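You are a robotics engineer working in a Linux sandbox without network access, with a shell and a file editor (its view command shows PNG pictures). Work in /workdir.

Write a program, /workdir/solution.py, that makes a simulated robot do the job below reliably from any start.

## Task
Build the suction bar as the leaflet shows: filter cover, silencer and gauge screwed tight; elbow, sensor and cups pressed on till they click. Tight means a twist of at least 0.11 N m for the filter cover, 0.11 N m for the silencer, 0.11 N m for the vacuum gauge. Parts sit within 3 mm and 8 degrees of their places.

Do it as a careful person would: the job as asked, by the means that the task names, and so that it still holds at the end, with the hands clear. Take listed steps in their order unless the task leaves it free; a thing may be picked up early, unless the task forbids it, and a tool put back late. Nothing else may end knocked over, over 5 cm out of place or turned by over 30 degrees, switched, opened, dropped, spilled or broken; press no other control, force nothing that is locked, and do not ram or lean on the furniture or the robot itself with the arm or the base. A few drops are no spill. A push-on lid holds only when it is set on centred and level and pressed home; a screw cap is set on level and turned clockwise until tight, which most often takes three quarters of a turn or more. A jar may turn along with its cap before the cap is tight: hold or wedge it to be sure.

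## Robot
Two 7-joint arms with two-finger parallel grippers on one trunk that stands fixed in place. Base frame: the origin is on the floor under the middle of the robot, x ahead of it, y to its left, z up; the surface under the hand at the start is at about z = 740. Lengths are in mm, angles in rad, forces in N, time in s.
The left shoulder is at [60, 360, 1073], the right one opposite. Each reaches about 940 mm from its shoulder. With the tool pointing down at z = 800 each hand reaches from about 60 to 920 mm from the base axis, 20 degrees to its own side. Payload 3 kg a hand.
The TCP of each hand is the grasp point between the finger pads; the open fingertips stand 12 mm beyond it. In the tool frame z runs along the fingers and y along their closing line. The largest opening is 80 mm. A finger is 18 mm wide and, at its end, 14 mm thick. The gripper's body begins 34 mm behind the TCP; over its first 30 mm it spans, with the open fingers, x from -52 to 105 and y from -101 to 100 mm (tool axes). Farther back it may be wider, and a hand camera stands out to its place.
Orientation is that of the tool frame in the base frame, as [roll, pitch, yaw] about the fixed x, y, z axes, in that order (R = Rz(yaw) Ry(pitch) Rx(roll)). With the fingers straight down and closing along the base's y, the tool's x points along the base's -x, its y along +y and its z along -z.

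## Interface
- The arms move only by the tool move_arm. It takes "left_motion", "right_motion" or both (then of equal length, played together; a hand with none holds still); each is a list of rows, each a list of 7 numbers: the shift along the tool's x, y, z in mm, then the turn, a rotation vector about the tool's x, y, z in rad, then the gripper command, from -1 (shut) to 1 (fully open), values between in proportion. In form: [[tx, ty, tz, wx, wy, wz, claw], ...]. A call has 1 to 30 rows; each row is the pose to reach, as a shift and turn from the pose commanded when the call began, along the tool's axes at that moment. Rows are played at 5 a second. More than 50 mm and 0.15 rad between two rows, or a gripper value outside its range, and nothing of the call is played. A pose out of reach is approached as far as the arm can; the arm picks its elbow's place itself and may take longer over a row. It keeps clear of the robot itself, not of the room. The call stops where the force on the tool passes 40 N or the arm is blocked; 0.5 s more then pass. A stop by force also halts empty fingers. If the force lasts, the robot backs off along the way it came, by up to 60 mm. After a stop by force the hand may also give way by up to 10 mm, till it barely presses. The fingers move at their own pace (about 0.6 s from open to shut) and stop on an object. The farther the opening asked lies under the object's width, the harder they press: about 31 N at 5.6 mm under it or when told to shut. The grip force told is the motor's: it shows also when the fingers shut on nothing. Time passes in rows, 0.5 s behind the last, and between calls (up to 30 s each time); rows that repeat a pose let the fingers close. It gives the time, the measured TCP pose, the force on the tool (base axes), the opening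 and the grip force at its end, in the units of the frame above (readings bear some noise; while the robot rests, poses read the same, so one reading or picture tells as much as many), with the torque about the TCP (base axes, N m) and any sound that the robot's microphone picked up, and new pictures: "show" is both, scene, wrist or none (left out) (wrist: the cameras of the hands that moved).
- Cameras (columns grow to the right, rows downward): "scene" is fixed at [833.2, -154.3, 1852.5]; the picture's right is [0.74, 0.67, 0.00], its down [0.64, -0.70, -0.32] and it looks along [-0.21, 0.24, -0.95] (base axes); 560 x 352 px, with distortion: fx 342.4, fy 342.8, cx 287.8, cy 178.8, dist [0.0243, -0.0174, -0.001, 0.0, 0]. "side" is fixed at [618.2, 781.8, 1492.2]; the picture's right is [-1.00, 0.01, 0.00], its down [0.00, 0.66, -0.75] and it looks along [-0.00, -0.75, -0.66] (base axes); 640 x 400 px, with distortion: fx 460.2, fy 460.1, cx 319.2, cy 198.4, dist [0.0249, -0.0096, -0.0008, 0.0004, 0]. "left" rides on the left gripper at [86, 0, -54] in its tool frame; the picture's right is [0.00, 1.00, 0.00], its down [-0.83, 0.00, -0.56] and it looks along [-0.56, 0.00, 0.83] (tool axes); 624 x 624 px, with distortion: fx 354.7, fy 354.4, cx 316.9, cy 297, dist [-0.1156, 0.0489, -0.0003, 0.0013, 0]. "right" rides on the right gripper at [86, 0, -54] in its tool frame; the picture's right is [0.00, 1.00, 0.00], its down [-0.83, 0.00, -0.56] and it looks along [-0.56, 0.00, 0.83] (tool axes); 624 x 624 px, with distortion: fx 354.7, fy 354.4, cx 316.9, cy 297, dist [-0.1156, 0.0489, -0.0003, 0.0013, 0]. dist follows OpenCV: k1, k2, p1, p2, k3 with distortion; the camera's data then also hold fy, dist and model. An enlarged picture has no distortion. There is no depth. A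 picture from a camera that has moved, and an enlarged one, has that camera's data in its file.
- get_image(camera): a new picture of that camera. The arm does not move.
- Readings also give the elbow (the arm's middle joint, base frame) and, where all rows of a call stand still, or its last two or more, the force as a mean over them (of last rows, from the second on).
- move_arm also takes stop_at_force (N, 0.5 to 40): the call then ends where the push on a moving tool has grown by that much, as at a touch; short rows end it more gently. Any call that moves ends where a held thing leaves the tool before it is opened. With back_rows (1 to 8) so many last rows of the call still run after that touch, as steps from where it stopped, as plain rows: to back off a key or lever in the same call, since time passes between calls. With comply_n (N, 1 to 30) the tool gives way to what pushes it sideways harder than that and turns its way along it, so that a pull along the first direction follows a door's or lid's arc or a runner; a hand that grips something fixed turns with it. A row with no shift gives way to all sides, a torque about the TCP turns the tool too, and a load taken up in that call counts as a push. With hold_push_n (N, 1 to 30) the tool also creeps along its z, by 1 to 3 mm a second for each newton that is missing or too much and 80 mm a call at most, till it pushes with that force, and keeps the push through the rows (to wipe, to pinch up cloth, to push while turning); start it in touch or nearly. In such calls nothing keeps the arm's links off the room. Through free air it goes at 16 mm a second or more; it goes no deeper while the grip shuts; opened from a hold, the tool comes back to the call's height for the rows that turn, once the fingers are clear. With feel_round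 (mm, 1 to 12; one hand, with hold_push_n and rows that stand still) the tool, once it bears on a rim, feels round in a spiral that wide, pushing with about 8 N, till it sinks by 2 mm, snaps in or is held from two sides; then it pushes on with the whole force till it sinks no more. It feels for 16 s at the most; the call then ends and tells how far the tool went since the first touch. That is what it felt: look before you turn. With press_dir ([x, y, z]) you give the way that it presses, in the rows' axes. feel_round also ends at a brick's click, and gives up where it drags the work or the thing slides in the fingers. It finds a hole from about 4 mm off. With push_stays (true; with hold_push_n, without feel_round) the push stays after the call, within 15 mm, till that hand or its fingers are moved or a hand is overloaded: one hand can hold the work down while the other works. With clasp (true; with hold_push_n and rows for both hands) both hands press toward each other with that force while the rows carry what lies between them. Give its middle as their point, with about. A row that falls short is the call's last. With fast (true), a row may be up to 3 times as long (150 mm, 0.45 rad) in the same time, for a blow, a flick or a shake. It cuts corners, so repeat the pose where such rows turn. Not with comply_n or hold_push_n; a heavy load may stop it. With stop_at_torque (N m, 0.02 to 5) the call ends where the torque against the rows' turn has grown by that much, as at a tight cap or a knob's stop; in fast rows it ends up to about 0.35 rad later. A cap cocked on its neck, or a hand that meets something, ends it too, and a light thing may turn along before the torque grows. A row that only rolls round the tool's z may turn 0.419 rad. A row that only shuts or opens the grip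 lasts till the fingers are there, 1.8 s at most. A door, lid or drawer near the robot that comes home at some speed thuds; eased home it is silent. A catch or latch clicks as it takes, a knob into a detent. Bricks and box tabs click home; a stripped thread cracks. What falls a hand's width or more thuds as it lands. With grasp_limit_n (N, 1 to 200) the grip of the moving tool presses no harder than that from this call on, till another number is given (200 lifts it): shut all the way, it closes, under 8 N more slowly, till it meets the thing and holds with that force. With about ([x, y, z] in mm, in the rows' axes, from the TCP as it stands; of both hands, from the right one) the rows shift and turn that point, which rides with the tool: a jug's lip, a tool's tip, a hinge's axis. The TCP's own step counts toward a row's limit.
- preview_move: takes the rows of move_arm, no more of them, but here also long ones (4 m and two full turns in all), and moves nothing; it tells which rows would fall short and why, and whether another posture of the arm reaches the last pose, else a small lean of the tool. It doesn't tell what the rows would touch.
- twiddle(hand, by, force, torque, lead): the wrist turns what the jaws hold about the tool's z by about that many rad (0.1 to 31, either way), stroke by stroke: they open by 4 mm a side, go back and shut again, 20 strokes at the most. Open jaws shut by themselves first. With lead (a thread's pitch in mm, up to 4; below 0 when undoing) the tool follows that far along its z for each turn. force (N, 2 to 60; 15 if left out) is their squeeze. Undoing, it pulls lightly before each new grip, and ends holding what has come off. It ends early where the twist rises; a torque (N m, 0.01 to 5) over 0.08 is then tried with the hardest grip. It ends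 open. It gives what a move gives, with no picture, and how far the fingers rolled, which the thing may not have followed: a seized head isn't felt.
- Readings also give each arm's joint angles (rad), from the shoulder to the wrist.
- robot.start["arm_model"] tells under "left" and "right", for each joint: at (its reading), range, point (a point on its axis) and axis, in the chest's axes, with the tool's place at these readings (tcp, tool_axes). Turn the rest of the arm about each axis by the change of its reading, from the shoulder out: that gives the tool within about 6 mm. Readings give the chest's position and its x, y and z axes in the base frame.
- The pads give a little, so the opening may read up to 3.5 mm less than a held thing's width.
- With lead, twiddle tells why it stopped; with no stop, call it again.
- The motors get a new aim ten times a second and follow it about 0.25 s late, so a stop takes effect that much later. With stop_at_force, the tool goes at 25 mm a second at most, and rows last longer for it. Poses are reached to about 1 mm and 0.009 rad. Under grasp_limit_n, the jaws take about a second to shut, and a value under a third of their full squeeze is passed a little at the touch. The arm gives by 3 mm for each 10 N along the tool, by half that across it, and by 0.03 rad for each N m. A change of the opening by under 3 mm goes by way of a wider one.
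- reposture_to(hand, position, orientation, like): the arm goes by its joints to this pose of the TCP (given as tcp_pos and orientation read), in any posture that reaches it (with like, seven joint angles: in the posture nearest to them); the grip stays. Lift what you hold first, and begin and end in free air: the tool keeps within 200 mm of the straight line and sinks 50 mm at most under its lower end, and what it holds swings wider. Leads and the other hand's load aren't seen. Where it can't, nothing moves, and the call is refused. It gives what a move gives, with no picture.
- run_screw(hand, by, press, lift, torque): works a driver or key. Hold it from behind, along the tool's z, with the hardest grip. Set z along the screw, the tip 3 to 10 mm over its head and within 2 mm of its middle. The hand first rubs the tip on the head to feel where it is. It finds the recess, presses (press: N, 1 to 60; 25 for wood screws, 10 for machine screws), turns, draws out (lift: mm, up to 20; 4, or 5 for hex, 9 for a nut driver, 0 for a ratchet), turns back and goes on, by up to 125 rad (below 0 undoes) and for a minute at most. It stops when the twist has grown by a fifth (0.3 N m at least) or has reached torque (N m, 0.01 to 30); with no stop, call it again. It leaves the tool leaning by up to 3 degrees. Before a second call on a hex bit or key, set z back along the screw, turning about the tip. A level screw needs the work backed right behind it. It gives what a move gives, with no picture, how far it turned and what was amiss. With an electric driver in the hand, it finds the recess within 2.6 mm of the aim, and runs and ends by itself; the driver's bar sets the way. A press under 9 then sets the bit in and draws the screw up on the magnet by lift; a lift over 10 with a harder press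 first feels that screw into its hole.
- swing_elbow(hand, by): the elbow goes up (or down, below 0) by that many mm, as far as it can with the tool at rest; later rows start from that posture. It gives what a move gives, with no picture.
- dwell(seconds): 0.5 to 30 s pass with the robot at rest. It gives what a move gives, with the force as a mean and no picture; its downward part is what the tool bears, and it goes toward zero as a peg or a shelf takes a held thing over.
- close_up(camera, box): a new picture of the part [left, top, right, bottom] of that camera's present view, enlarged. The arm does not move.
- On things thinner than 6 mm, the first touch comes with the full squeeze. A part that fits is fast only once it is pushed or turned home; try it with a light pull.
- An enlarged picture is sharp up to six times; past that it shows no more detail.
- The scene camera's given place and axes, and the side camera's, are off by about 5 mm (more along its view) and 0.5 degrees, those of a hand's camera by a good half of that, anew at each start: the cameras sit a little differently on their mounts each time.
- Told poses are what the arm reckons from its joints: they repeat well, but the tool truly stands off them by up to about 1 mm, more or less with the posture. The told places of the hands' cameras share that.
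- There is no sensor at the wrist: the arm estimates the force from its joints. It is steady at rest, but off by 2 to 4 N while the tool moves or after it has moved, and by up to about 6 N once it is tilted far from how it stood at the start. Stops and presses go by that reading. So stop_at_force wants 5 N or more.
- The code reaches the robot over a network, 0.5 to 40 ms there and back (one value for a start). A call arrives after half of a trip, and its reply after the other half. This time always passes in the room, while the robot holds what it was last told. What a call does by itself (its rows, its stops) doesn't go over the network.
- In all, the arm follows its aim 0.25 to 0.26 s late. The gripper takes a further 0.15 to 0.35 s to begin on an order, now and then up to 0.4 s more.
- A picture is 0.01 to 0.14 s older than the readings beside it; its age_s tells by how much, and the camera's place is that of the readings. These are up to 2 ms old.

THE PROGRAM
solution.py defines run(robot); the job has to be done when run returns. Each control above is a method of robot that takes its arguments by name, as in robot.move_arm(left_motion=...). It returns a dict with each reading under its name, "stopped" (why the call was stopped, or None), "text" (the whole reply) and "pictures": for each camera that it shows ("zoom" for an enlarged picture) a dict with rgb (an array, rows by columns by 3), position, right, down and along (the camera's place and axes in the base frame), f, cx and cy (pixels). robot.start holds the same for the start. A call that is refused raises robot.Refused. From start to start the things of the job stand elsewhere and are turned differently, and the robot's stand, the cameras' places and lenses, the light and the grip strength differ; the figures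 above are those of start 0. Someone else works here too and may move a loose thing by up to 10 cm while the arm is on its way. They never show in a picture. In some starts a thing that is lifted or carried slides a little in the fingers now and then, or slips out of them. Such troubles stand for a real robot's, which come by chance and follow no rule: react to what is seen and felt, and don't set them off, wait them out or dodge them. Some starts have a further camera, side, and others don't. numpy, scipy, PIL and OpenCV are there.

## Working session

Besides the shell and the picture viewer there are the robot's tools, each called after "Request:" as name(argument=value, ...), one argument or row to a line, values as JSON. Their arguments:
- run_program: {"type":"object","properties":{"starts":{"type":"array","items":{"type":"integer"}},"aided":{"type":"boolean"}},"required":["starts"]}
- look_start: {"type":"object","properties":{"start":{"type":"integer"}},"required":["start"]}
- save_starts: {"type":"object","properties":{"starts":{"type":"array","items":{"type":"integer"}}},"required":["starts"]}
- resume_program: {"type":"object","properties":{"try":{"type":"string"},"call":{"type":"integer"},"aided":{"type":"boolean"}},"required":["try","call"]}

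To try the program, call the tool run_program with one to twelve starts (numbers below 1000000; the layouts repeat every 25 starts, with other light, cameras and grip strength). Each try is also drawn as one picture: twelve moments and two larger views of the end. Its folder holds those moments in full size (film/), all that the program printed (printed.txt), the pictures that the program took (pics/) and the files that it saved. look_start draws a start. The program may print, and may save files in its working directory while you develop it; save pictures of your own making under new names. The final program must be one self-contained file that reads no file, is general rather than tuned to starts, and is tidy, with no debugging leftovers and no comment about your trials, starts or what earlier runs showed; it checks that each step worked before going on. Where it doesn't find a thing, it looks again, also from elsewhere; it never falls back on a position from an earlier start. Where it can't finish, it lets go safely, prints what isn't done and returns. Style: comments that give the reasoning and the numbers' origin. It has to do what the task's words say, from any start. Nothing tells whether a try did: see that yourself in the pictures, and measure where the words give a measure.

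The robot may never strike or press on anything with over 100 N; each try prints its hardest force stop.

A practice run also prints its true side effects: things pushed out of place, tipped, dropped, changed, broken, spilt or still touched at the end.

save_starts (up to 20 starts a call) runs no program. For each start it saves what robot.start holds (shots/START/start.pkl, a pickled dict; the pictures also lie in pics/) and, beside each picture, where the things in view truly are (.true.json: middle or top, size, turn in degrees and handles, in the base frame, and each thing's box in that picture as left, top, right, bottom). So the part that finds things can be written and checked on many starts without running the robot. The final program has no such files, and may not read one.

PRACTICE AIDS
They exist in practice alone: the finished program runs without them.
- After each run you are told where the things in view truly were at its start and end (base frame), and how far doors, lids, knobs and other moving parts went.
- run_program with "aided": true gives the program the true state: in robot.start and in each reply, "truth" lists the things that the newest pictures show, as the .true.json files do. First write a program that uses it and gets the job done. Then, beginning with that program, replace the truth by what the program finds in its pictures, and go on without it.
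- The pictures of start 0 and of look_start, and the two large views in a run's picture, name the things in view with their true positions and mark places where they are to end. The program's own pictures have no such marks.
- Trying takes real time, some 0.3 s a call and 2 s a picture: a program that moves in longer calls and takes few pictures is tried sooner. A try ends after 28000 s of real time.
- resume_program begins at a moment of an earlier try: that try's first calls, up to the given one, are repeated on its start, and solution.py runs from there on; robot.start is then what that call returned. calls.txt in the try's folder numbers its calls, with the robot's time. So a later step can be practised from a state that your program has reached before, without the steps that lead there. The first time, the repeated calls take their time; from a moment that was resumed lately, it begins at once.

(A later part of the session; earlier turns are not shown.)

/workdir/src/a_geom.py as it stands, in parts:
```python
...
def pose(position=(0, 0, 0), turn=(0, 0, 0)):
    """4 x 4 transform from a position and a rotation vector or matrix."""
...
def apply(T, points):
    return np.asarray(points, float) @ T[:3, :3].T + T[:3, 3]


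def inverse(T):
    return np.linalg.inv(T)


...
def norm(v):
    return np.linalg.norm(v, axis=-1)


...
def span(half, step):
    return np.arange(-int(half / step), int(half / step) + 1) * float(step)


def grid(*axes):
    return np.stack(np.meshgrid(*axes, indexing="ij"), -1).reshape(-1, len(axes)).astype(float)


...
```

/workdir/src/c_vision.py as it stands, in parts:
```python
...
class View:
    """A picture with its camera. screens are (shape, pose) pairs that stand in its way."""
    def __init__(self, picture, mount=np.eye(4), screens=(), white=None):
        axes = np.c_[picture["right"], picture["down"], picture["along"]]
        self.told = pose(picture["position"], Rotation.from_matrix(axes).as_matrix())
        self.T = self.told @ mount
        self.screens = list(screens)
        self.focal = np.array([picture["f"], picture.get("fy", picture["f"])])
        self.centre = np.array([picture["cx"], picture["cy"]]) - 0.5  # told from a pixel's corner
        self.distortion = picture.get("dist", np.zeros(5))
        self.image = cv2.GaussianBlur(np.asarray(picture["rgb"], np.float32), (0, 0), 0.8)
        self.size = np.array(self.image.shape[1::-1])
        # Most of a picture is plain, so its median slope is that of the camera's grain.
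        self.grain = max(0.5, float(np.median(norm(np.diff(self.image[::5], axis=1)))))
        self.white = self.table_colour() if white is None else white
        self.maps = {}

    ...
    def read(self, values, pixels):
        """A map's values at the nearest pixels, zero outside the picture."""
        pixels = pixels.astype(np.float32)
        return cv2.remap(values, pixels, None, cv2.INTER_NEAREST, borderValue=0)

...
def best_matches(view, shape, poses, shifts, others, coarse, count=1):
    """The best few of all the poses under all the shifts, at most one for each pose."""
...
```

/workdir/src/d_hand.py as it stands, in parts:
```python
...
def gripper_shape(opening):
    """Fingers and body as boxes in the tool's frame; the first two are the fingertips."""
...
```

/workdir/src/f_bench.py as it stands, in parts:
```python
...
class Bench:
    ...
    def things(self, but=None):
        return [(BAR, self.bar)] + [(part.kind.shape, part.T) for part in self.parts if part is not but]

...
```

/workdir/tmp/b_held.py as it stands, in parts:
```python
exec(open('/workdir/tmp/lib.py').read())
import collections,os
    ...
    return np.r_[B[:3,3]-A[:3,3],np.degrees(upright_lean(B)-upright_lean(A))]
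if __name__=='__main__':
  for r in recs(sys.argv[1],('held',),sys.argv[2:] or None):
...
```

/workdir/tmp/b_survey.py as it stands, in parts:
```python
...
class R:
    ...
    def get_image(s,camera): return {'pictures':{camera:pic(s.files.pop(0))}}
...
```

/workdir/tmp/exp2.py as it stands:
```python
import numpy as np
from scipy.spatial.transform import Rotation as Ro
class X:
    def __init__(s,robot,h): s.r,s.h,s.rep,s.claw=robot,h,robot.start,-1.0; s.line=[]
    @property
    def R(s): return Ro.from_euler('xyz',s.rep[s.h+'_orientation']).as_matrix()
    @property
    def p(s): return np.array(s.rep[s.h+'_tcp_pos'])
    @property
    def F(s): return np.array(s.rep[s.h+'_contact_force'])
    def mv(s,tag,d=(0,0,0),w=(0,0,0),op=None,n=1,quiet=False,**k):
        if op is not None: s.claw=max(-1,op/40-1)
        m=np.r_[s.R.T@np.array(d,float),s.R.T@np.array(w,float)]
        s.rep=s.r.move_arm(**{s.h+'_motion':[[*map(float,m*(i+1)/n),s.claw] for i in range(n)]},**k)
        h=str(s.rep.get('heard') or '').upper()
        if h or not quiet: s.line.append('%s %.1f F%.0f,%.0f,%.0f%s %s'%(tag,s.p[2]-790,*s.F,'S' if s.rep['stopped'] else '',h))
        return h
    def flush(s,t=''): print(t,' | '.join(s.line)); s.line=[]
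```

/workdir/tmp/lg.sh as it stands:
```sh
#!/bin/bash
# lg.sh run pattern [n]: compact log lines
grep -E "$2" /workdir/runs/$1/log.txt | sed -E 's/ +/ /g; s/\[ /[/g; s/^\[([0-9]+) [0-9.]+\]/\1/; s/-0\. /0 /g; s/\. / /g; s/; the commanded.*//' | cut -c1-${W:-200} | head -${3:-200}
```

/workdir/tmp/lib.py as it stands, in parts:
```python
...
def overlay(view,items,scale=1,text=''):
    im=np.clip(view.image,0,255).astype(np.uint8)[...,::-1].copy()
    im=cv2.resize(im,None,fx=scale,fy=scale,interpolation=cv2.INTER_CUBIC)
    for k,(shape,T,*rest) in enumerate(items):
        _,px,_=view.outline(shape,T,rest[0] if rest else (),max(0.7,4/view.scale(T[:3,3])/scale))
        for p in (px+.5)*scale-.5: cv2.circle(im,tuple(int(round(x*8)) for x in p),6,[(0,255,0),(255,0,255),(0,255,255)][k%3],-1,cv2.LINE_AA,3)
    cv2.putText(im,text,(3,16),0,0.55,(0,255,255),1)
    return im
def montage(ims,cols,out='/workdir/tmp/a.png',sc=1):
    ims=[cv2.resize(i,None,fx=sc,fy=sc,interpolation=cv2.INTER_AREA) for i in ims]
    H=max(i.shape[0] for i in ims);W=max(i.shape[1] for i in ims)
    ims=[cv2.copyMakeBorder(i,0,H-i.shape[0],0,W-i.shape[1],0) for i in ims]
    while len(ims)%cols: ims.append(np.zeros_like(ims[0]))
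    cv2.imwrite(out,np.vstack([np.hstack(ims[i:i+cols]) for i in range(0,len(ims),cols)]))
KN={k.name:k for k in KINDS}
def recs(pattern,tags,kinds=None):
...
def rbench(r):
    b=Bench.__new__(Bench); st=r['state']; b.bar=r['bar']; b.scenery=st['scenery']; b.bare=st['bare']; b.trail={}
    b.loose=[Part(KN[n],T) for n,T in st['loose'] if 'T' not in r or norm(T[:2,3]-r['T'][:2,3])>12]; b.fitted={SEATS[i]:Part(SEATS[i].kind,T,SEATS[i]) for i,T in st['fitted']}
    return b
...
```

Request:
resume_program(
  try="015_start16",
  call=364,
  aided=true,
)

```text
start 16: the program ran to its end; ended at 849 s after 251 calls; force stops 0; side effects: none; picture: runs/021_start16/film.png
truly, at the start (base frame, mm): coil spring middle [611.0, 371.0, 763.0], turned -87.0 degrees; brass bush middle [614.0, 320.0, 757.0], turned -87.0 degrees; coil spring middle [657.0, 374.0, 763.0], turned -87.0 degrees; brass bush middle [660.0, 322.0, 757.0], turned -87.0 degrees; coil spring middle [703.0, 377.0, 763.0], turned -87.0 degrees; brass bush middle [706.0, 325.0, 757.0], turned -87.0 degrees; coil spring middle [749.0, 379.0, 763.0], turned -87.0 degrees; brass bush middle [752.0, 327.0, 757.0], turned -87.0 degrees; white filter middle [630.0, 171.0, 761.0], turned -76.0 degrees; ejector cartridge middle [659.0, 55.0, 766.0], turned -76.0 degrees; suction cup middle [838.0, -263.0, 765.0], turned -88.0 degrees; suction cup middle [928.0, -260.0, 765.0], turned -88.0 degrees; suction cup middle [841.0, -341.0, 765.0], turned -88.0 degrees; suction cup middle [931.0, -338.0, 765.0], turned -88.0 degrees; air elbow middle [615.0, 235.0, 763.0], turned -76.0 degrees; filter cover middle [645.0, 113.0, 769.0], turned -76.0 degrees
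truly, at the end (base frame, mm): coil spring middle [834.0, 185.0, 789.0], turned -95.0 degrees; brass bush middle [834.0, 185.0, 813.0], turned -87.0 degrees; coil spring middle [834.0, 95.0, 789.0], turned -107.0 degrees; brass bush middle [834.0, 96.0, 813.0], turned -106.0 degrees; coil spring middle [834.0, 5.0, 789.0], turned -105.0 degrees; brass bush middle [834.0, 5.0, 813.0], turned -107.0 degrees; coil spring middle [833.0, -85.0, 789.0], turned -113.0 degrees; brass bush middle [834.0, -85.0, 813.0], turned -127.0 degrees; suction cup middle [838.0, -263.0, 765.0], turned -88.0 degrees; suction cup middle [928.0, -260.0, 765.0], turned -88.0 degrees; suction cup middle [841.0, -341.0, 765.0], turned -88.0 degrees; suction cup middle [931.0, -338.0, 765.0], turned -88.0 degrees; air elbow middle [788.0, 206.0, 785.0], turned -88.0 degrees; filter cover middle [788.0, 132.0, 792.0], turned 150.0 degrees; silencer middle [788.0, 50.0, 798.0], turned 29.0 degrees; vacuum gauge middle [788.0, -32.0, 789.0], turned -65.0 degrees
A push 5.9 F-8,5,19  | open 5.7 F-0,-1,-0 
A push 7.3 F-4,1,14 SNAP | open 7.2 F0,0,1 
A push 7.4 F-6,3,13 SNAP | open 7.4 F-1,-0,0 POP
A push 6.7 F-7,2,14 SNAP | open 6.7 F-0,0,-0 
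A push 6.7 F-4,-0,12 SNAP | open 6.6 F0,-0,0 
A push 7.2 F-8,6,12 SNAP | open 8.3 F-1,0,-1 POP
B push 5.9 F-2,0,3S SNAP | open 4.6 F-0,0,-2 
B push 7.0 F0,-1,2S SNAP | open 7.0 F-1,-0,0 
B push 6.0 F-3,3,-0S SNAP | open 6.0 F-1,-0,-0 
B push 6.6 F-1,0,3S SNAP | open 6.3 F-0,-1,1 POP
B push 5.9 F-4,-1,4S SNAP | open 4.8 F-0,-0,-0 
B push 7.1 F-3,2,1S SNAP | open 7.0 F-1,-1,-1 POP
C push 23.0 F-4,1,8 SNAP | up 29.1 F-1,1,-2 
C push 22.9 F-4,0,9 SNAP | up 29.0 F-0,1,-3 
C push 22.9 F-0,0,1S SNAP | up 33.0 F-0,-1,-1 
C push 23.0 F-2,1,7 SNAP | up 29.2 F1,-0,-2 
C push 22.9 F-0,1,0S SNAP | up 32.4 F-1,1,-1 
C push 23.1 F0,0,0S SNAP | up 32.8 F1,0,-2 
D push 6.7 F-4,0,9 SNAP | ease 3.3 F-0,-0,3  | open 1.3 F-0,0,-1 
D push 6.6 F-3,-2,8 SNAP | ease 6.1 F-2,-2,7  | open 5.6 F1,-1,-0 
D push 6.2 F-6,4,9 SNAP | ease 3.2 F-0,3,3  | open 2.6 F0,-1,1 
D push 6.8 F-5,2,9 SNAP | ease 3.6 F-0,-0,3  | open 1.3 F-1,-0,-0 
D push 6.5 F-3,-3,9 SNAP | ease 3.6 F-0,-4,5  | open 3.4 F-1,-1,1 
D push 6.3 F-5,1,9 SNAP | ease 3.3 F-0,1,4  | open 1.6 F-0,0,-1 
E push 6.1 F-5,2,12 SNAP | x 6.1 F-5,2,12  | x 6.1 F-10,2,13  | x 6.1 F-10,2,13  | x 6.1 F-6,1,11  | x 6.1 F-2,1,10  | x 6.1 F3,1,9  | x 6.1 F-1,1,10  | x 6.1 F-7,1,12  | open 6.0 F-1,0,-0 
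E push 1.2 F-4,1,11 SNAP | y 1.2 F-7,1,11  | y 1.2 F-6,-2,11  | y 1.2 F-4,-1,10  | y 1.2 F-5,2,10  | y 1.2 F-8,2,11  | y 1.1 F-6,4,10  | y 1.1 F-8,2,10  | y 1.1 F-5,0,10  | open 1.0 F1,-1,-0 POP
E push 1.0 F-5,2,11 SNAP | rx 1.0 F-6,2,11  | rx 0.8 F-6,1,11  | rx 0.8 F-6,1,11  | rx 0.6 F-5,-0,10  | rx 0.5 F-5,-1,10  | rx 0.3 F-6,0,10  | rx 0.3 F-6,0,8  | rx 0.2 F-5,0,8  | open 0.2 F-1,-1,-1 
E push 0.9 F-5,1,11 SNAP | ry 0.9 F-7,1,12  | ry 0.8 F-6,2,11  | ry 0.8 F-4,1,11  | ry 0.7 F-4,2,11  | ry 0.7 F-4,2,11  | ry 0.7 F-4,2,10  | ry 0.6 F-2,0,9  | ry 0.6 F-4,1,9  | open 0.5 F-1,1,-1 
E push 1.2 F-5,2,11 SNAP | rz 1.2 F-5,2,11  | rz 1.1 F-6,1,12  | rz 1.0 F-3,-0,11  | rz 0.6 F-3,0,10  | rz 0.6 F-4,-1,10  | rz 0.5 F-4,0,8  | rz 0.4 F-4,-0,8  | rz 0.4 F-3,-0,8  | open 0.3 F-1,0,-0
```

```bash
cd /workdir && cat tmp/exp2.py > solution.py; cat >> solution.py <<'EOF'
def run(robot):
    x=X(robot,'right'); p0=x.p.copy(); print(x.p,x.F,x.rep.get('heard'))
    def tr(): 
        r=robot.get_image(camera='right'); return [(t['centre'],t['tilt']) for t in r['truth'] if 'cup' in t['name'] and t['centre'][2]>800], r.get('heard')
    print(tr())
    for i in range(6): x.mv('push',(0,0,-2),n=1)
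    x.flush(); print(tr())
    x.mv('up',(0,0,8),n=4)
    for i in range(9): x.mv('pull',(0,0,2),n=1)
    x.flush(); print(tr())
    for o in [(0,0),(1.5,0),(-1.5,0),(0,1.5),(0,-1.5)]:
        x.mv('to',(*(p0-x.p)[:2]+o,0),quiet=True)
        x.mv('push',(0,0,-18),n=9,stop_at_force=14); x.line.append(str((x.p-p0).round(1)))
        if 'SNAP' not in ''.join(x.line):
            x.mv('feel',n=2,hold_push_n=22,feel_round=3,press_dir=(-x.R[2]).tolist()); x.line.append(str((x.p-p0).round(1)))
        x.mv('load',(0,0,-4),n=2); x.mv('ease',grasp_limit_n=3); x.mv('open',op=59,grasp_limit_n=200); x.mv('z',(0,0,p0[2]-x.p[2]),quiet=True); x.mv('shut',op=0)
        for i in range(6): x.mv('pull',(0,0,2.5),n=1,quiet=True)
        x.flush(); print(tr())
EOF
```

```text
(no output)
```

Request:
resume_program(
  try="015_start16",
  call=379,
  aided=true,
)

```text
start 16: the program ran to its end; ended at 654 s after 92 calls; force stops 0; side effects: bar cup is still touched; picture: runs/022_start16/film.png
truly, at the start (base frame, mm): coil spring middle [611.0, 371.0, 763.0], turned -87.0 degrees; brass bush middle [614.0, 320.0, 757.0], turned -87.0 degrees; coil spring middle [657.0, 374.0, 763.0], turned -87.0 degrees; brass bush middle [660.0, 322.0, 757.0], turned -87.0 degrees; coil spring middle [703.0, 377.0, 763.0], turned -87.0 degrees; brass bush middle [706.0, 325.0, 757.0], turned -87.0 degrees; coil spring middle [749.0, 379.0, 763.0], turned -87.0 degrees; brass bush middle [752.0, 327.0, 757.0], turned -87.0 degrees; white filter middle [630.0, 171.0, 761.0], turned -76.0 degrees; ejector cartridge middle [659.0, 55.0, 766.0], turned -76.0 degrees; suction cup middle [838.0, -263.0, 765.0], turned -88.0 degrees; suction cup middle [928.0, -260.0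, 765.0], turned -88.0 degrees; suction cup middle [841.0, -341.0, 765.0], turned -88.0 degrees; suction cup middle [931.0, -338.0, 765.0], turned -88.0 degrees; air elbow middle [615.0, 235.0, 763.0], turned -76.0 degrees; filter cover middle [645.0, 113.0, 769.0], turned -76.0 degrees
truly, at the end (base frame, mm): coil spring middle [834.0, 185.0, 789.0], turned -95.0 degrees; brass bush middle [834.0, 185.0, 813.0], turned -87.0 degrees; coil spring middle [834.0, 95.0, 789.0], turned -107.0 degrees; brass bush middle [834.0, 96.0, 813.0], turned -106.0 degrees; coil spring middle [834.0, 5.0, 789.0], turned -105.0 degrees; brass bush middle [834.0, 5.0, 813.0], turned -107.0 degrees; coil spring middle [833.0, -86.0, 789.0], turned -113.0 degrees; brass bush middle [834.0, -86.0, 813.0], turned -127.0 degrees; suction cup middle [838.0, -263.0, 765.0], turned -88.0 degrees; suction cup middle [928.0, -260.0, 765.0], turned -88.0 degrees; suction cup middle [834.0, -86.0, 855.0], turned -66.0 degrees; suction cup middle [930.0, -338.0, 765.0], turned -88.0 degrees; air elbow middle [788.0, 206.0, 785.0], turned -85.0 degrees; filter cover middle [788.0, 132.0, 792.0], turned 150.0 degrees; silencer middle [788.0, 50.0, 798.0], turned 29.0 degrees; vacuum gauge middle [788.0, -32.0, 789.0], turned -65.0 degrees
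[834.2 -84.3 857.8] [0.8 4.6 0.6] None
([([835.0, -86.0, 841.0], 6)], None)
 push 67.8 F2,4,3  | push 67.6 F-1,4,6  | push 67.6 F-3,3,9  | push 67.5 F-4,3,12  | push 67.4 F-5,2,14  | push 67.4 F-6,2,16 
([([836.0, -86.0, 840.0], 6)], None)
 up 67.6 F-0,3,6  | pull 67.7 F-0,4,4  | pull 67.8 F1,4,1  | pull 68.2 F1,5,-1  | pull 69.5 F2,5,-2  | pull 70.9 F2,6,-2  | pull 72.4 F3,6,-3  | pull 75.4 F3,6,-3  | pull 79.5 F1,1,1  | pull 81.9 F0,1,1 
([([836.0, -87.0, 855.0], 5)], None)
 push 67.2 F-5,1,7 SNAP | [-1.   0.3 -0.6] | load 67.2 F-11,-2,13  | ease 61.7 F-2,-1,5  | open 61.6 F-1,2,2  | shut 65.6 F-3,0,2  | pull 71.1 F-3,0,1 POP
([([835.0, -85.0, 855.0], 0)], None)
 push 75.2 F1,0,2S  | [ 1.8 -0.2  7.4] | feel 65.2 F1,1,3S SNAP | [-0.5 -1.3 -2.6] | load 65.2 F-2,-0,8  | ease 62.9 F-1,-0,6  | open 62.9 F-0,1,2  | shut 66.1 F-1,1,1  | pull 69.6 F-0,1,1 POP
([([834.0, -86.0, 855.0], 0)], None)
 push 74.7 F0,1,2S  | [-1.2 -0.5  6.9] | feel 65.8 F-1,1,2S SNAP | [-0.3 -1.3 -2. ] | load 65.8 F-3,-1,8  | ease 63.1 F-1,-0,5  | open 62.8 F-1,1,1  | shut 66.4 F-1,-0,1  | pull 69.8 F-0,-1,2 POP
([([834.0, -86.0, 855.0], 0)], None)
 push 76.7 F0,1,2S  | [0.4 1.5 8.9] | feel 65.9 F-1,2,2S SNAP | [-0.2 -1.6 -1.9] | load 65.9 F-2,0,8  | ease 64.0 F-1,1,5  | open 61.7 F-0,1,2  | shut 68.0 F0,2,1  | pull 75.3 F-1,-0,2 POP
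([([834.0, -86.0, 855.0], 0)], None)
 push 67.9 F-1,-0,4 SNAP | [ 0.3 -1.9  0.1] | load 67.8 F-1,-0,9  | ease 63.7 F0,-1,4  | open 63.6 F0,0,0  | shut 64.8 F-0,0,1  | pull 71.5 F-1,0,2 POP
([([834.0, -86.0, 855.0], 0)], None)
```

```bash
cd /workdir && for s in 1 13 16 22; do grep -E 'LBAR' runs/015_start$s/log.txt | sed -E 's/.*q ([0-9.]+) \[ *([-0-9.]+) +([-0-9.]+) +([-0-9.]+).*/\1(\2,\3,\4)/' | tr '\n' ' '; echo; done; W=170 tmp/lg.sh 015_start16 'HELD cup|RELOC cup'; grep -n "clicks\|heard\|\.drop\|drop=" src/*.py | cut -c1-150
```

```text
0.85(-1.3,-1.,-0.) 0.82(-1.3,-0.9,-0.4) 0.81(-1.8,-1.3,-0.2) 0.79(-1.1,-0.9,0.5) 0.86(0.3,-0.6,0.) 0.88(0.1,-0.5,0.3) 0.86(-0.2,-0.9,0.7) 0.79(-0.7,-1.1,1.4) 0.84(0.4,-0.4,0.2) 0.69(-0.2,-0.3,-0.1) 0.87(-1.2,-0.7,0.2) 0.92(-0.9,-1.4,0.4) 0.78(-0.6,-1.5,-0.4) 0.71(0.3,-0.2,-0.1) 0.89(-0.3,0.2,-0.3) 0.90(-0.5,0.2,-0.3) 0.88(0.5,-0.7,0.1) 0.83(-0.8,0.8,0.2) 0.78(-0.6,0.1,-0.6) 0.78(-0.2,0.1,-0.1) 0.89(0.1,-1.,0.1) 
0.51(-0.6,0.,-1.1) 0.50(-0.,-0.3,-1.3) 0.77(-1.3,0.2,-0.4) 0.74(-0.9,-0.4,0.3) 0.74(-0.5,-1.,0.2) 0.82(-0.2,-0.5,0.3) 0.83(-0.3,-0.9,0.9) 0.76(-0.5,-0.5,0.6) 0.78(0.,-0.4,-0.2) 0.79(0.,-1.1,0.3) 0.50(0.5,-0.5,-0.1) 0.50(0.6,-0.6,-0.4) 0.86(-1.4,-0.8,-0.2) 0.78(-1.1,-0.9,-0.5) 
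0.85(-0.2,0.7,-0.2) 0.83(0.1,0.7,0.2) 0.84(0.8,0.7,-0.) 0.83(1.,0.8,-0.1) 0.83(0.9,0.7,0.3) 0.84(0.5,0.8,-0.1) 0.81(1.,1.1,0.4) 0.83(0.5,0.4,0.4) 0.87(0.8,0.4,0.5) 0.83(0.8,0.5,0.4) 0.81(1.1,1.,0.1) 0.84(0.6,0.1,0.5) 0.82(1.,-0.1,1.1) 0.89(0.,0.4,0.3) 0.83(0.,-0.1,0.) 0.77(-0.6,-0.7,-0.6) 0.90(-1.4,0.3,-0.7) 0.89(-1.6,0.4,-0.8) 0.88(0.5,-0.,0.2) 0.46(0.1,0.3,-2.8) 0.36(0.4,0.3,-0.3) 0.80(-1.7,0.7,1.3) 0.90(0.2,0.1,0.1) 
0.83(0.1,1.4,0.2) 0.83(-0.1,0.8,0.5) 0.84(0.3,1.1,0.) 0.82(-0.2,1.1,0.3) 0.79(0.2,1.6,0.8) 0.81(0.6,1.,-0.2) 0.76(0.7,0.5,-0.3) 0.78(-0.3,0.7,0.3) 0.84(-0.2,0.5,0.4) 0.83(0.8,0.7,-0.) 0.82(0.7,0.8,-0.1) 0.82(-1.1,0.8,-2.7) 0.85(0.8,0.9,-0.7) 0.86(0.6,0.9,-0.1) 0.39(-0.4,-0.1,-1.1) 0.51(-0.6,0.6,0.2) 0.70(0.6,-0.5,1.7) 0.81(0.,-0.1,1.2) 0.90(-0.6,-0.4,-0.1) 0.92(-0.7,-0.2,-1.1) 0.89(0.2,0.5,0.6) 0.91(-0.8,-0.4,-0.4) 0.80(-0.2,0.,1.5) 0.88(-1.,0.,0.5) 0.33(-0.7,0.2,0.4) 0.44(0.2,0.1,-0.1) 0.92(-0.7,0.5,-1.1) 
370 RELOC cup 0.89 [838.7 -340 765.2] [1 1.2 -0.2 0.1 0 0.5] TRUE d [2.3 -1 -0.2] tilt 0 vs 0
377 HELD cup tool d [0.2 -0.6 0.5 0.1 -0.2 -0.1] q 0.89 0.89 0.61 0.42 free [0.2 -0.6 0.5 0 -0.2 -0.3] TRUE d [1.7 -0.5 0.9] tilt 0 vs 0
385 RELOC cup 0.66 [835.1 -263.6 765.3] [-0.7 0.1 -0.1 0.1 -0.1 0.2] TRUE d [2.9 0.6 -0.3] tilt 0 vs 0
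392 HELD cup tool d [-0.7 0.1 0.6 -0.3 0.2 0.5] q 0.86 0.87 0.83 0.54 free [-0.8 0.2 0.7 -0.1 0.2 1.1] TRUE d [1.7 1.5 0.7] tilt 1 vs 1
399 RELOC cup 0.41 [928.7 -336.9 757.4] [-1.5 2.6 -8 0 0 1.4] TRUE d [2.3 -1.1 7.6] tilt 0 vs 0
407 HELD cup tool d [7.1 0.7 -4.9 0 0.1 -2 ] q 0.92 0.98 0.98 0.98 free [7.1 0.7 -4.9 0 0.1 -2 ] TRUE d [-0.4 0.2 -0.2] tilt 2 vs 2
414 RELOC cup 0.93 [928.2 -259.8 765.5] [-0.2 1.6 0.2 0 0.1 -1.3] TRUE d [-0.2 -0.2 -0.5] tilt 0 vs 0
419 HELD cup tool d [0.3 0.2 -0.6 0.1 -0.2 0.1] q 0.95 0.95 0.95 0.95 free [0.4 0.2 -0.6 0 -0.1 0.1] TRUE d [-0.4 0.2 -0.5] tilt 0 vs 0
426 RELOC cup 0.87 [613.2 -22.7 757.6] [0.8 0.5 -0.4 -0.2 0.1 -31.7] TRUE d [-1.2 0.7 -0.6] tilt 0 vs 0
433 HELD cup tool d [-0.1 0.3 -0.8 0.2 0.3 1.9] q 0.58 0.92 0.43 0.49 free [-0.1 0.3 -0.8 0.2 0.3 1.9] TRUE d [-2.4 0.2 -0.3] tilt 0 vs 0
src/b_models.py:183:    *(Seat(SPRING, at, STEM_TOP, 34, drop=12) for at in STEMS),
src/b_models.py:184:    *(Seat(BUSH, at, STEM_TOP, 64, drop=2) for at in STEMS),
src/b_models.py:185:    Seat(FILTER, FILTER_PORT, 54, 40, drop=1), Seat(CARTRIDGE, EJECTOR_PORT, 48, 30, drop=1),
src/d_hand.py:58:        self.clicks = 0         # how many have been heard while it moved
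src/d_hand.py:72:    def heard(self):
src/d_hand.py:73:        return str(self.reply.get("heard") or "")
src/d_hand.py:116:        self.clicks += "snap" in self.heard or "click" in self.heard
src/e_plan.py:120:            yield 0, placings(seat.kind, held, bar @ pose((*seat.at, seat.home + seat.drop)))
src/g_job.py:98:            self.carry(raised(stance, seat.way + HOVER - seat.drop))
src/g_job.py:104:            if easiest(hand, [(0, [raised(stance, seat.drop + 2)])], opening, obstacles, stance)[1] is None:
src/g_job.py:119:        hand, clicks = self.grasp.hand, self.grasp.hand.clicks
src/g_job.py:133:        if stopped and may_feel and hand.clicks == clicks:
src/g_job.py:137:            down_to(seat.drop, 5, TOUCH + 4)
src/g_job.py:140:            if seat.joint == "click" and hand.clicks == clicks and short() < seat.way - 2:
src/g_job.py:144:                "click": hand.clicks > clicks or short() < 1}[seat.joint]
src/g_job.py:175:            if "crack" in hand.heard:
```

```bash
cd /workdir && cat tmp/lib.py; cat tmp/dbgh.py; ls runs/015_start16/pics | tail -32 | tr '\n' ' '; cat tmp/mg.py
```

```text
import glob,pickle,json,time,sys
for _f in sorted(glob.glob('/workdir/src/[a-z]_*.py')): exec(compile(open(_f).read(),_f,'exec'))
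np.set_printoptions(precision=2,suppress=True,linewidth=170)
def truth(s):
    T={}
    for f in glob.glob(f'/workdir/shots/{s%25}/pics/*.true.json'):
        for t in json.load(open(f))['things']: T[(t['name'],tuple(t['centre']))]=t
    out=[]
    for t in T.values():
        n=t['name'].split()[-1]; c=np.array(t['centre'][:2]+[748.]); a=np.radians(t['yaw']); u=np.array([np.cos(a),np.sin(a),0])
        if n=='elbow': c=c+6*u
        out.append((n,c,a))
        if n=='cartridge': out+=[(m,c+60*(i+1)*u,a) for i,m in enumerate(['silencer','gauge','sensor'])]
    return out
def overlay(view,items,scale=1,text=''):
    im=np.clip(view.image,0,255).astype(np.uint8)[...,::-1].copy()
    im=cv2.resize(im,None,fx=scale,fy=scale,interpolation=cv2.INTER_CUBIC)
    for k,(shape,T,*rest) in enumerate(items):
        _,px,_=view.outline(shape,T,rest[0] if rest else (),max(0.7,4/view.scale(T[:3,3])/scale))
        for p in (px+.5)*scale-.5: cv2.circle(im,tuple(int(round(x*8)) for x in p),6,[(0,255,0),(255,0,255),(0,255,255)][k%3],-1,cv2.LINE_AA,3)
    cv2.putText(im,text,(3,16),0,0.55,(0,255,255),1)
    return im
def montage(ims,cols,out='/workdir/tmp/a.png',sc=1):
    ims=[cv2.resize(i,None,fx=sc,fy=sc,interpolation=cv2.INTER_AREA) for i in ims]
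    H=max(i.shape[0] for i in ims);W=max(i.shape[1] for i in ims)
    ims=[cv2.copyMakeBorder(i,0,H-i.shape[0],0,W-i.shape[1],0) for i in ims]
    while len(ims)%cols: ims.append(np.zeros_like(ims[0]))
    cv2.imwrite(out,np.vstack([np.hstack(ims[i:i+cols]) for i in range(0,len(ims),cols)]))
KN={k.name:k for k in KINDS}
def recs(pattern,tags,kinds=None):
    out=[]
    for f in sorted(glob.glob(f'/workdir/runs/{pattern}/rec.pkl')):
        st=None
        for r in pickle.load(open(f,'rb')):
            if r['tag']=='state': st=r
            if r['tag'] in tags and (kinds is None or r.get('kind','').split()[-1] in kinds):
                r['run']=f.split('/')[-2].replace('start',''); r['state']=st; out.append(r)
    return out
def rview(r): return View(r['pic'],r['mount'],[(gripper_shape(r['w']),r['hand'])])
def rtruth(r,T=None):
    k=KN[r['kind']]; T=r['T'] if T is None else T
    c=[t for t in r['truth'] or [] if t['name'].split()[-1]==k.name.split()[-1]]
    return min(c,key=lambda t:norm(np.array(t['centre'])-k.middle(T))) if c else None
def rothers(r):
    st=r['state']; p=r['T'][:3,3]
    th=[(KN[n].shape,T) for n,T in st['loose'] if norm(T[:2,3]-p[:2])>12]+[(SEATS[i].kind.shape,T) for i,T in st['fitted']]
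    return [(BAR,r['bar'])]+[(s,T) for s,T in th if norm(T[:2,3]-p[:2])<75]
def crop(im,view,point,mm,size=400,scale=1):
    c=(view.project(point)+.5)*scale; h=mm*view.scale(point)*scale
    M=np.array([[size/2/h,0,size/2-c[0]*size/2/h],[0,size/2/h,size/2-c[1]*size/2/h]])
    return cv2.warpAffine(im,M,(size,size),flags=cv2.INTER_LINEAR)
import functools
@functools.cache
def rwhite(run):
    run=run.replace('_','_start'); out={}
    for h in ('left','right'):
        f=sorted(glob.glob(f'/workdir/runs/{run}/pics/*_{h}.png'))
        f=[x for x in f if not x.split('/')[-1].startswith('000')][2]
        v=View.__new__(View); v.image=cv2.GaussianBlur(cv2.imread(f)[...,::-1].astype(np.float32),(0,0),.8); out[h]=v.table_colour()
    return out
def rhand(r):
    if 'mount' in r: return 'right' if np.allclose(r['mount'],r['state']['mounts'][0]) else 'left'
    return 'left' if r['centre'][1]>0 else 'right'
def rview(r):
    w=r.get('white'); w=rwhite(r['run'])[rhand(r)] if w is None else w
    if r['tag']=='search':
        v=View(r['pic'],screens=[(gripper_shape(80),r['screens'])],white=w); v.T=r['VT']; return v
    return View(r['pic'],r['mount'],[(gripper_shape(r['w']),r['hand'])],w)
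def rbench(r):
    b=Bench.__new__(Bench); st=r['state']; b.bar=r['bar']; b.scenery=st['scenery']; b.bare=st['bare']; b.trail={}
    b.loose=[Part(KN[n],T) for n,T in st['loose'] if 'T' not in r or norm(T[:2,3]-r['T'][:2,3])>12]; b.fitted={SEATS[i]:Part(SEATS[i].kind,T,SEATS[i]) for i,T in st['fitted']}
    return b
class FakeHand:
    def __init__(s,r): s.v=rview(r); s.T=r['hand']; s.width=r['w']
    def look_closely(s,*a): return s.v
__name__='x'
exec(open('/workdir/tmp/b_held.py').read())
ims=[]
for a in sys.argv[1:]:
    run,n=a.split(':')
    for r in [r for r in recs(run.replace('_','_start'),('held',)) if r['n']==int(n)]:
        k=KN[r['kind']]; H,q=held(r,r['T0']); T=r['hand']@H; v=rview(r); t=rtruth(r)
        print(a,'q %.2f'%q,'yaw %.0f'%np.degrees(bearing(T[:3,0])),t and (t['yaw'],t['tilt']),r['w'],H[:3,3])
        ims.append(overlay(v,[(k.shape,T)],1,a))
montage(ims,min(len(ims),3),sc=1 if len(ims)<3 else .75)
418_zoom.json 418_zoom.png 425_zoom.json 425_zoom.png 427_zoom.json 427_zoom.png 433_right.json 433_right.png 434_zoom.json 434_zoom.png 439_zoom.json 439_zoom.png 441_zoom.json 441_zoom.png 449_right.json 449_right.png 450_zoom.json 450_zoom.png 455_zoom.json 455_zoom.png 457_zoom.json 457_zoom.png 462_zoom.json 462_zoom.png 470_zoom.json 470_zoom.png 476_left.json 476_left.png 477_zoom.json 477_zoom.png 482_zoom.json 482_zoom.png import sys,cv2,numpy as np,os
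# usage: mg.py out cols scale rot files...
out,cols,sc,rot=sys.argv[1],int(sys.argv[2]),float(sys.argv[3]),int(sys.argv[4])
ims=[]
for f in sys.argv[5:]:
    im=cv2.imread(f)
    if rot: im=im[::-1,::-1].copy()
    im=cv2.resize(im,None,fx=sc,fy=sc,interpolation=cv2.INTER_AREA if sc<1 else cv2.INTER_CUBIC)
    cv2.putText(im,os.path.basename(f)[:-4],(3,14),0,0.45,(0,255,255),1)
    ims.append(im)
H=max(i.shape[0] for i in ims);W=max(i.shape[1] for i in ims)
ims=[cv2.copyMakeBorder(i,0,H-i.shape[0],0,W-i.shape[1],0) for i in ims]
while len(ims)%cols: ims.append(np.zeros_like(ims[0]))
cv2.imwrite(out,np.vstack([np.hstack(ims[i:i+cols]) for i in range(0,len(ims),cols)]))
```

```bash
cd /workdir && cat > tmp/b_lbar.py <<'EOF'
exec(open('/workdir/tmp/lib.py').read())
@functools.cache
def wides(run):
    out=[]
    for f in sorted(glob.glob(f"/workdir/runs/{run.replace('_','_start')}/pics/*t.json")):
        out.append((f,json.load(open(f))))
    return out
def wide(r):
    for f,j in wides(r['run']):
        if 'position' in j and norm(np.array(j['position'])-r['pic']['position'])<0.3:
            j=dict(j); j['rgb']=cv2.imread(f[:-4]+'png')[...,::-1]; return View(j,r['mount'],[(gripper_shape(r['w']),r['hand'])])
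def lbar(r):
    v=wide(r)
    if v is None: return None
    b=rbench(r); k=KN[r['kind']]; others=b.things()[1:]+[(k.shape,r['T0'])]
    frame=pose(apply(r['hand'],PINCH*UP))
    T,q=fit([v],BAR,b.bar,(1,1,1,.002,.002,.004),others,2.5,frame)
    return v,T,q,others,apply(T@inverse(b.bar),frame[:3,3])-frame[:3,3]
if __name__=='__main__':
    ims=[]
    for r in recs(sys.argv[1],('held',)):
        o=lbar(r)
        if o is None: continue
        v,T,q,others,d=o
        if q<0.65: print(r['run'],r['n'],r['kind'],'%.2f'%q,d,'grain %.1f'%v.grain); ims.append(overlay(v,[(BAR,T,others)],1,f"{r['run']}:{r['n']} {q:.2f}"))
    montage(ims[:6],3,sc=.85)
EOF
python -c "
import json;print(json.load(open('runs/015_start16/pics/433_right.json')))"; python tmp/b_lbar.py '015*'
```

```text
{'position': [745.8, -47.4, 897.3], 'right': [-0.5004, 0.8658, 0.0033], 'down': [0.4833, 0.2761, 0.8307], 'along': [0.7183, 0.4173, -0.5567], 'f': 354.7, 'cx': 316.9, 'cy': 297.0, 'fy': 354.4, 'dist': [-0.1156, 0.0489, -0.0003, 0.0013, 0], 'model': 'radial', 'age_s': 0.023}
015_13 31 spring 0.51 [-0.4   0.13 -1.32] grain 1.0
015_13 45 spring 0.50 [ 0.11 -0.1  -1.45] grain 1.0
015_13 172 filter cover 0.51 [ 0.32 -0.21 -0.07] grain 1.0
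015_13 177 filter cover 0.50 [ 0.47 -0.34 -0.33] grain 1.0
015_16 377 cup 0.51 [-0.14  0.51 -2.47] grain 0.8
015_16 392 cup 0.37 [ 0.42  0.14 -0.28] grain 0.9
015_22 486 cup 0.45 [ 0.21 -0.   -0.03] grain 0.9
```

View /workdir/tmp/a.png

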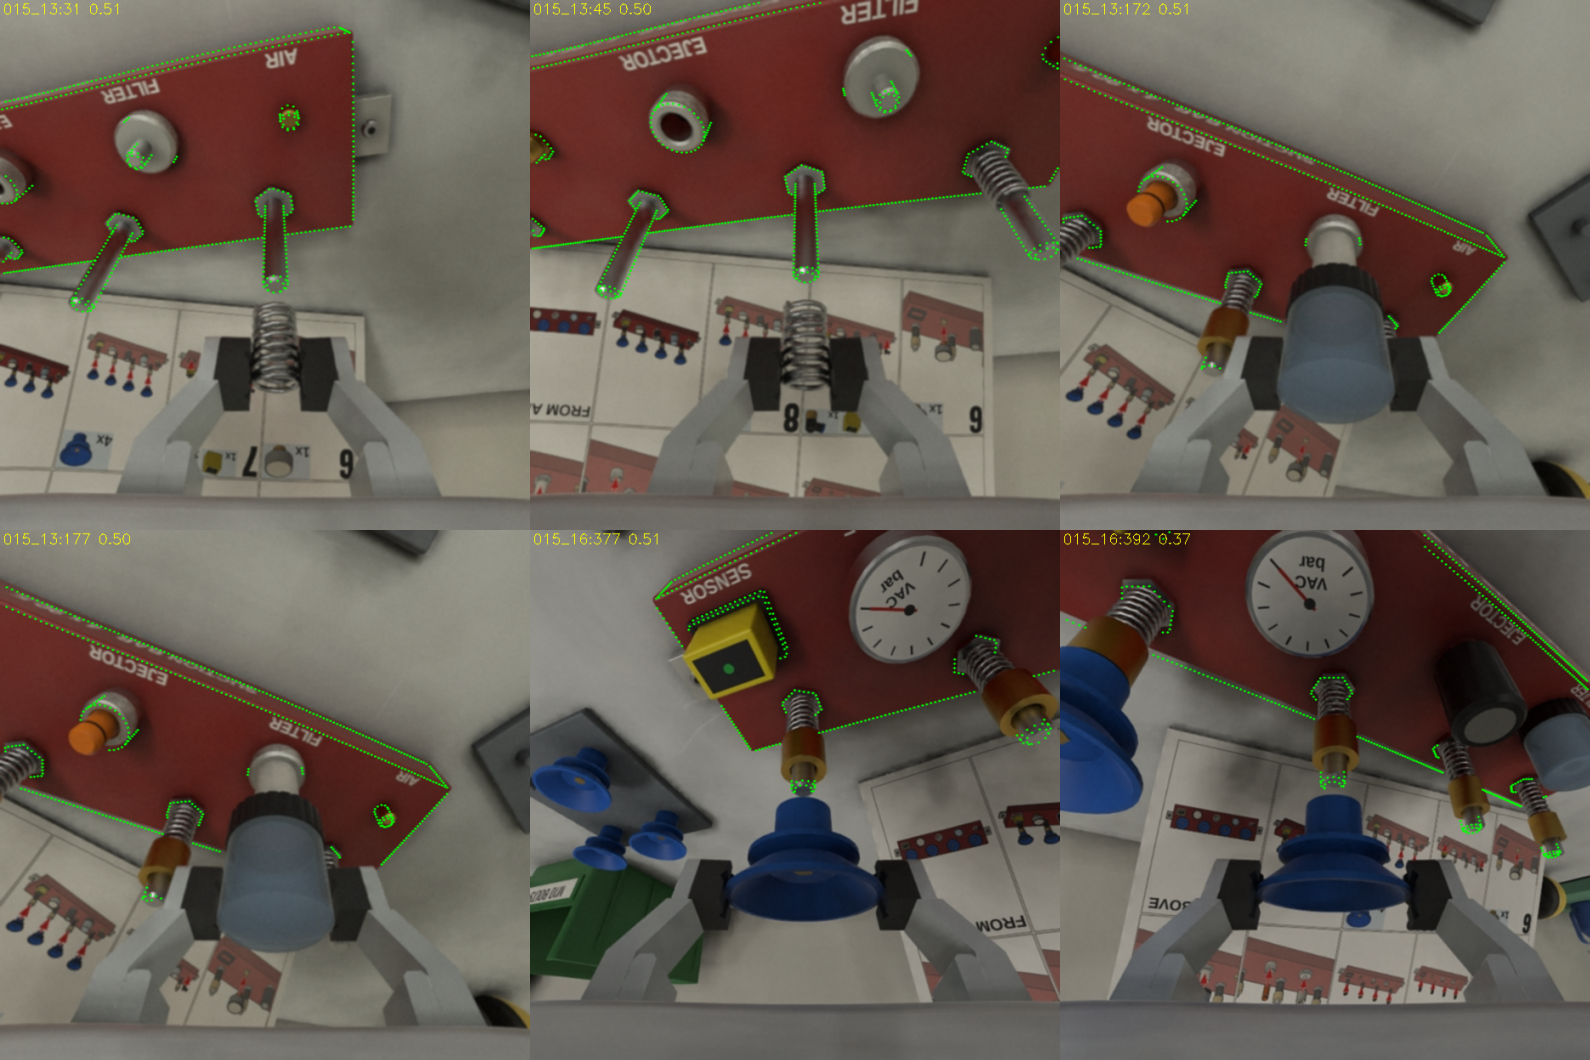

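```bash
cd /workdir && cat > tmp/b_lbar2.py <<'EOF'
__name__='x'
exec(open('/workdir/tmp/b_lbar.py').read())
rows=[]
for r in recs(sys.argv[1],('held',)):
    o=lbar(r)
    if o is None: continue
    v,T,q,others,d=o; b=rbench(r); frame=pose(apply(r['hand'],PINCH*UP)); t=time.time()
    res=[(q,d)]
    [G]=best_matches(v,BAR,[b.bar],grid(*[span(3,.6)]*3),others,0.4)
    for start,reach,spread in ((G,1.0,(1,1,1,.002,.002,.004)),(b.bar,1.2,(1,1,1,.002,.002,.004)),(G,1.5,(1,1,1,.005,.005,.005))):
        T,q=fit([v],BAR,start,spread,others,reach,frame,b.bar); res.append((q,apply(T@inverse(b.bar),frame[:3,3])-frame[:3,3]))
    rows.append([x[0] for x in res])
    if min(rows[-1])<0.68 or max(norm(x[1]-res[0][1]) for x in res)>0.8: print(r['run'],r['n'],r['kind'][-6:],*['%.2f %s'%(q,d.round(1)) for q,d in res])
rows=np.array(rows); print(rows.mean(0),rows.min(0),rows.max(1).min(),len(rows),time.time()-t)
EOF
python tmp/b_lbar2.py '015*'
```

```text
015_1 31 spring 0.85 [-1.2 -0.8 -0.1] 0.85 [-1.2 -0.8 -0.1] 0.56 [-0.1 -0.9 -1. ] 0.85 [-1.1 -0.7 -0.1]
015_1 45 spring 0.82 [-1.3 -0.6 -0.3] 0.82 [-1.3 -0.6 -0.3] 0.40 [-0.1 -0.1 -0.4] 0.83 [-1.3 -0.6 -0.3]
015_1 59 spring 0.81 [-1.7 -1.  -0.2] 0.81 [-1.7 -1.  -0.2] 0.30 [-0.   0.1  1. ] 0.81 [-1.7 -1.  -0.2]
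015_1 75 spring 0.78 [-1.2 -0.9  0.5] 0.79 [-1.2 -1.   0.4] 0.59 [-0.5  0.1 -0.1] 0.80 [-0.9 -0.7  0.4]
015_1 131 bush 0.77 [-0.7 -1.1  1.4] 0.80 [-1.2 -1.1  0.5] 0.63 [-0.5 -0.  -0.4] 0.82 [-0.9 -0.9  0.4]
015_1 193  cover 0.92 [-0.9 -1.3  0.3] 0.92 [-0.9 -1.3  0.3] 0.53 [ 0.  -0.3 -0.6] 0.93 [-0.9 -1.3  0.3]
015_13 31 spring 0.51 [-0.4  0.1 -1.3] 0.79 [-1.5  0.2 -0.3] 0.46 [ 0.3 -0.  -1.8] 0.79 [-1.5  0.2 -0.3]
015_13 45 spring 0.50 [ 0.1 -0.1 -1.5] 0.76 [-1.1  0.1 -0.2] 0.50 [ 0.1 -0.1 -1.5] 0.76 [-1.1  0.1 -0.2]
015_13 172  cover 0.51 [ 0.3 -0.2 -0.1] 0.87 [-1.8 -0.3 -0.2] 0.51 [ 0.3 -0.2 -0.1] 0.87 [-1.8 -0.3 -0.2]
015_13 177  cover 0.50 [ 0.5 -0.3 -0.3] 0.86 [-1.7 -0.5 -0.4] 0.50 [ 0.5 -0.4 -0.3] 0.86 [-1.7 -0.5 -0.4]
015_13 182  cover 0.86 [-1.5 -0.7 -0.2] 0.86 [-1.5 -0.7 -0.2] 0.39 [ 0.7 -0.4 -1.1] 0.86 [-1.5 -0.8 -0.2]
015_13 247 lencer 0.78 [-1.  -0.9 -0.5] 0.78 [-1.  -0.9 -0.5] 0.28 [ 0.   0.1 -0.1] 0.80 [-0.8 -0.8 -0.5]
015_16 184 tridge 0.82 [ 1.  -0.2  1.1] 0.82 [ 1.  -0.2  1.1] 0.55 [-0.1  0.2 -0.2] 0.82 [ 1.  -0.2  1.1]
015_16 347 sensor 0.89 [-1.6  0.3 -0.7] 0.89 [-1.6  0.3 -0.7] 0.44 [ 0.4  0.3 -1. ] 0.90 [-1.5  0.1 -0.9]
015_16 377 cup 0.51 [-0.1  0.5 -2.5] 0.84 [-1.5  1.1 -1. ] 0.37 [0.1 0.4 1.4] 0.84 [-1.5  1.  -1. ]
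015_16 392 cup 0.37 [ 0.4  0.1 -0.3] 0.75 [-2.  -0.1 -0.8] 0.37 [ 0.4  0.2 -0.3] 0.78 [-1.9 -0.2 -0.8]
015_22 84 spring 0.79 [0.4 1.5 0.6] 0.79 [0.4 1.5 0.6] 0.48 [ 0.5 -0.1  0.4] 0.79 [0.5 1.5 0.6]
015_22 457 cup 0.89 [-0.8  0.2  0.3] 0.89 [-0.8  0.2  0.3] 0.58 [ 0.2  0.  -0.8] 0.89 [-0.7  0.   0.3]
015_22 486 cup 0.45 [ 0.2 -0.  -0. ] 0.78 [-1.7  0.5 -0.6] 0.46 [ 0.5 -0.1  0.2] 0.79 [-1.6  0.7 -0.6]
[0.78 0.83 0.69 0.84] [0.37 0.69 0.28 0.71] 0.7077805278379511 50 0.512458324432373
```

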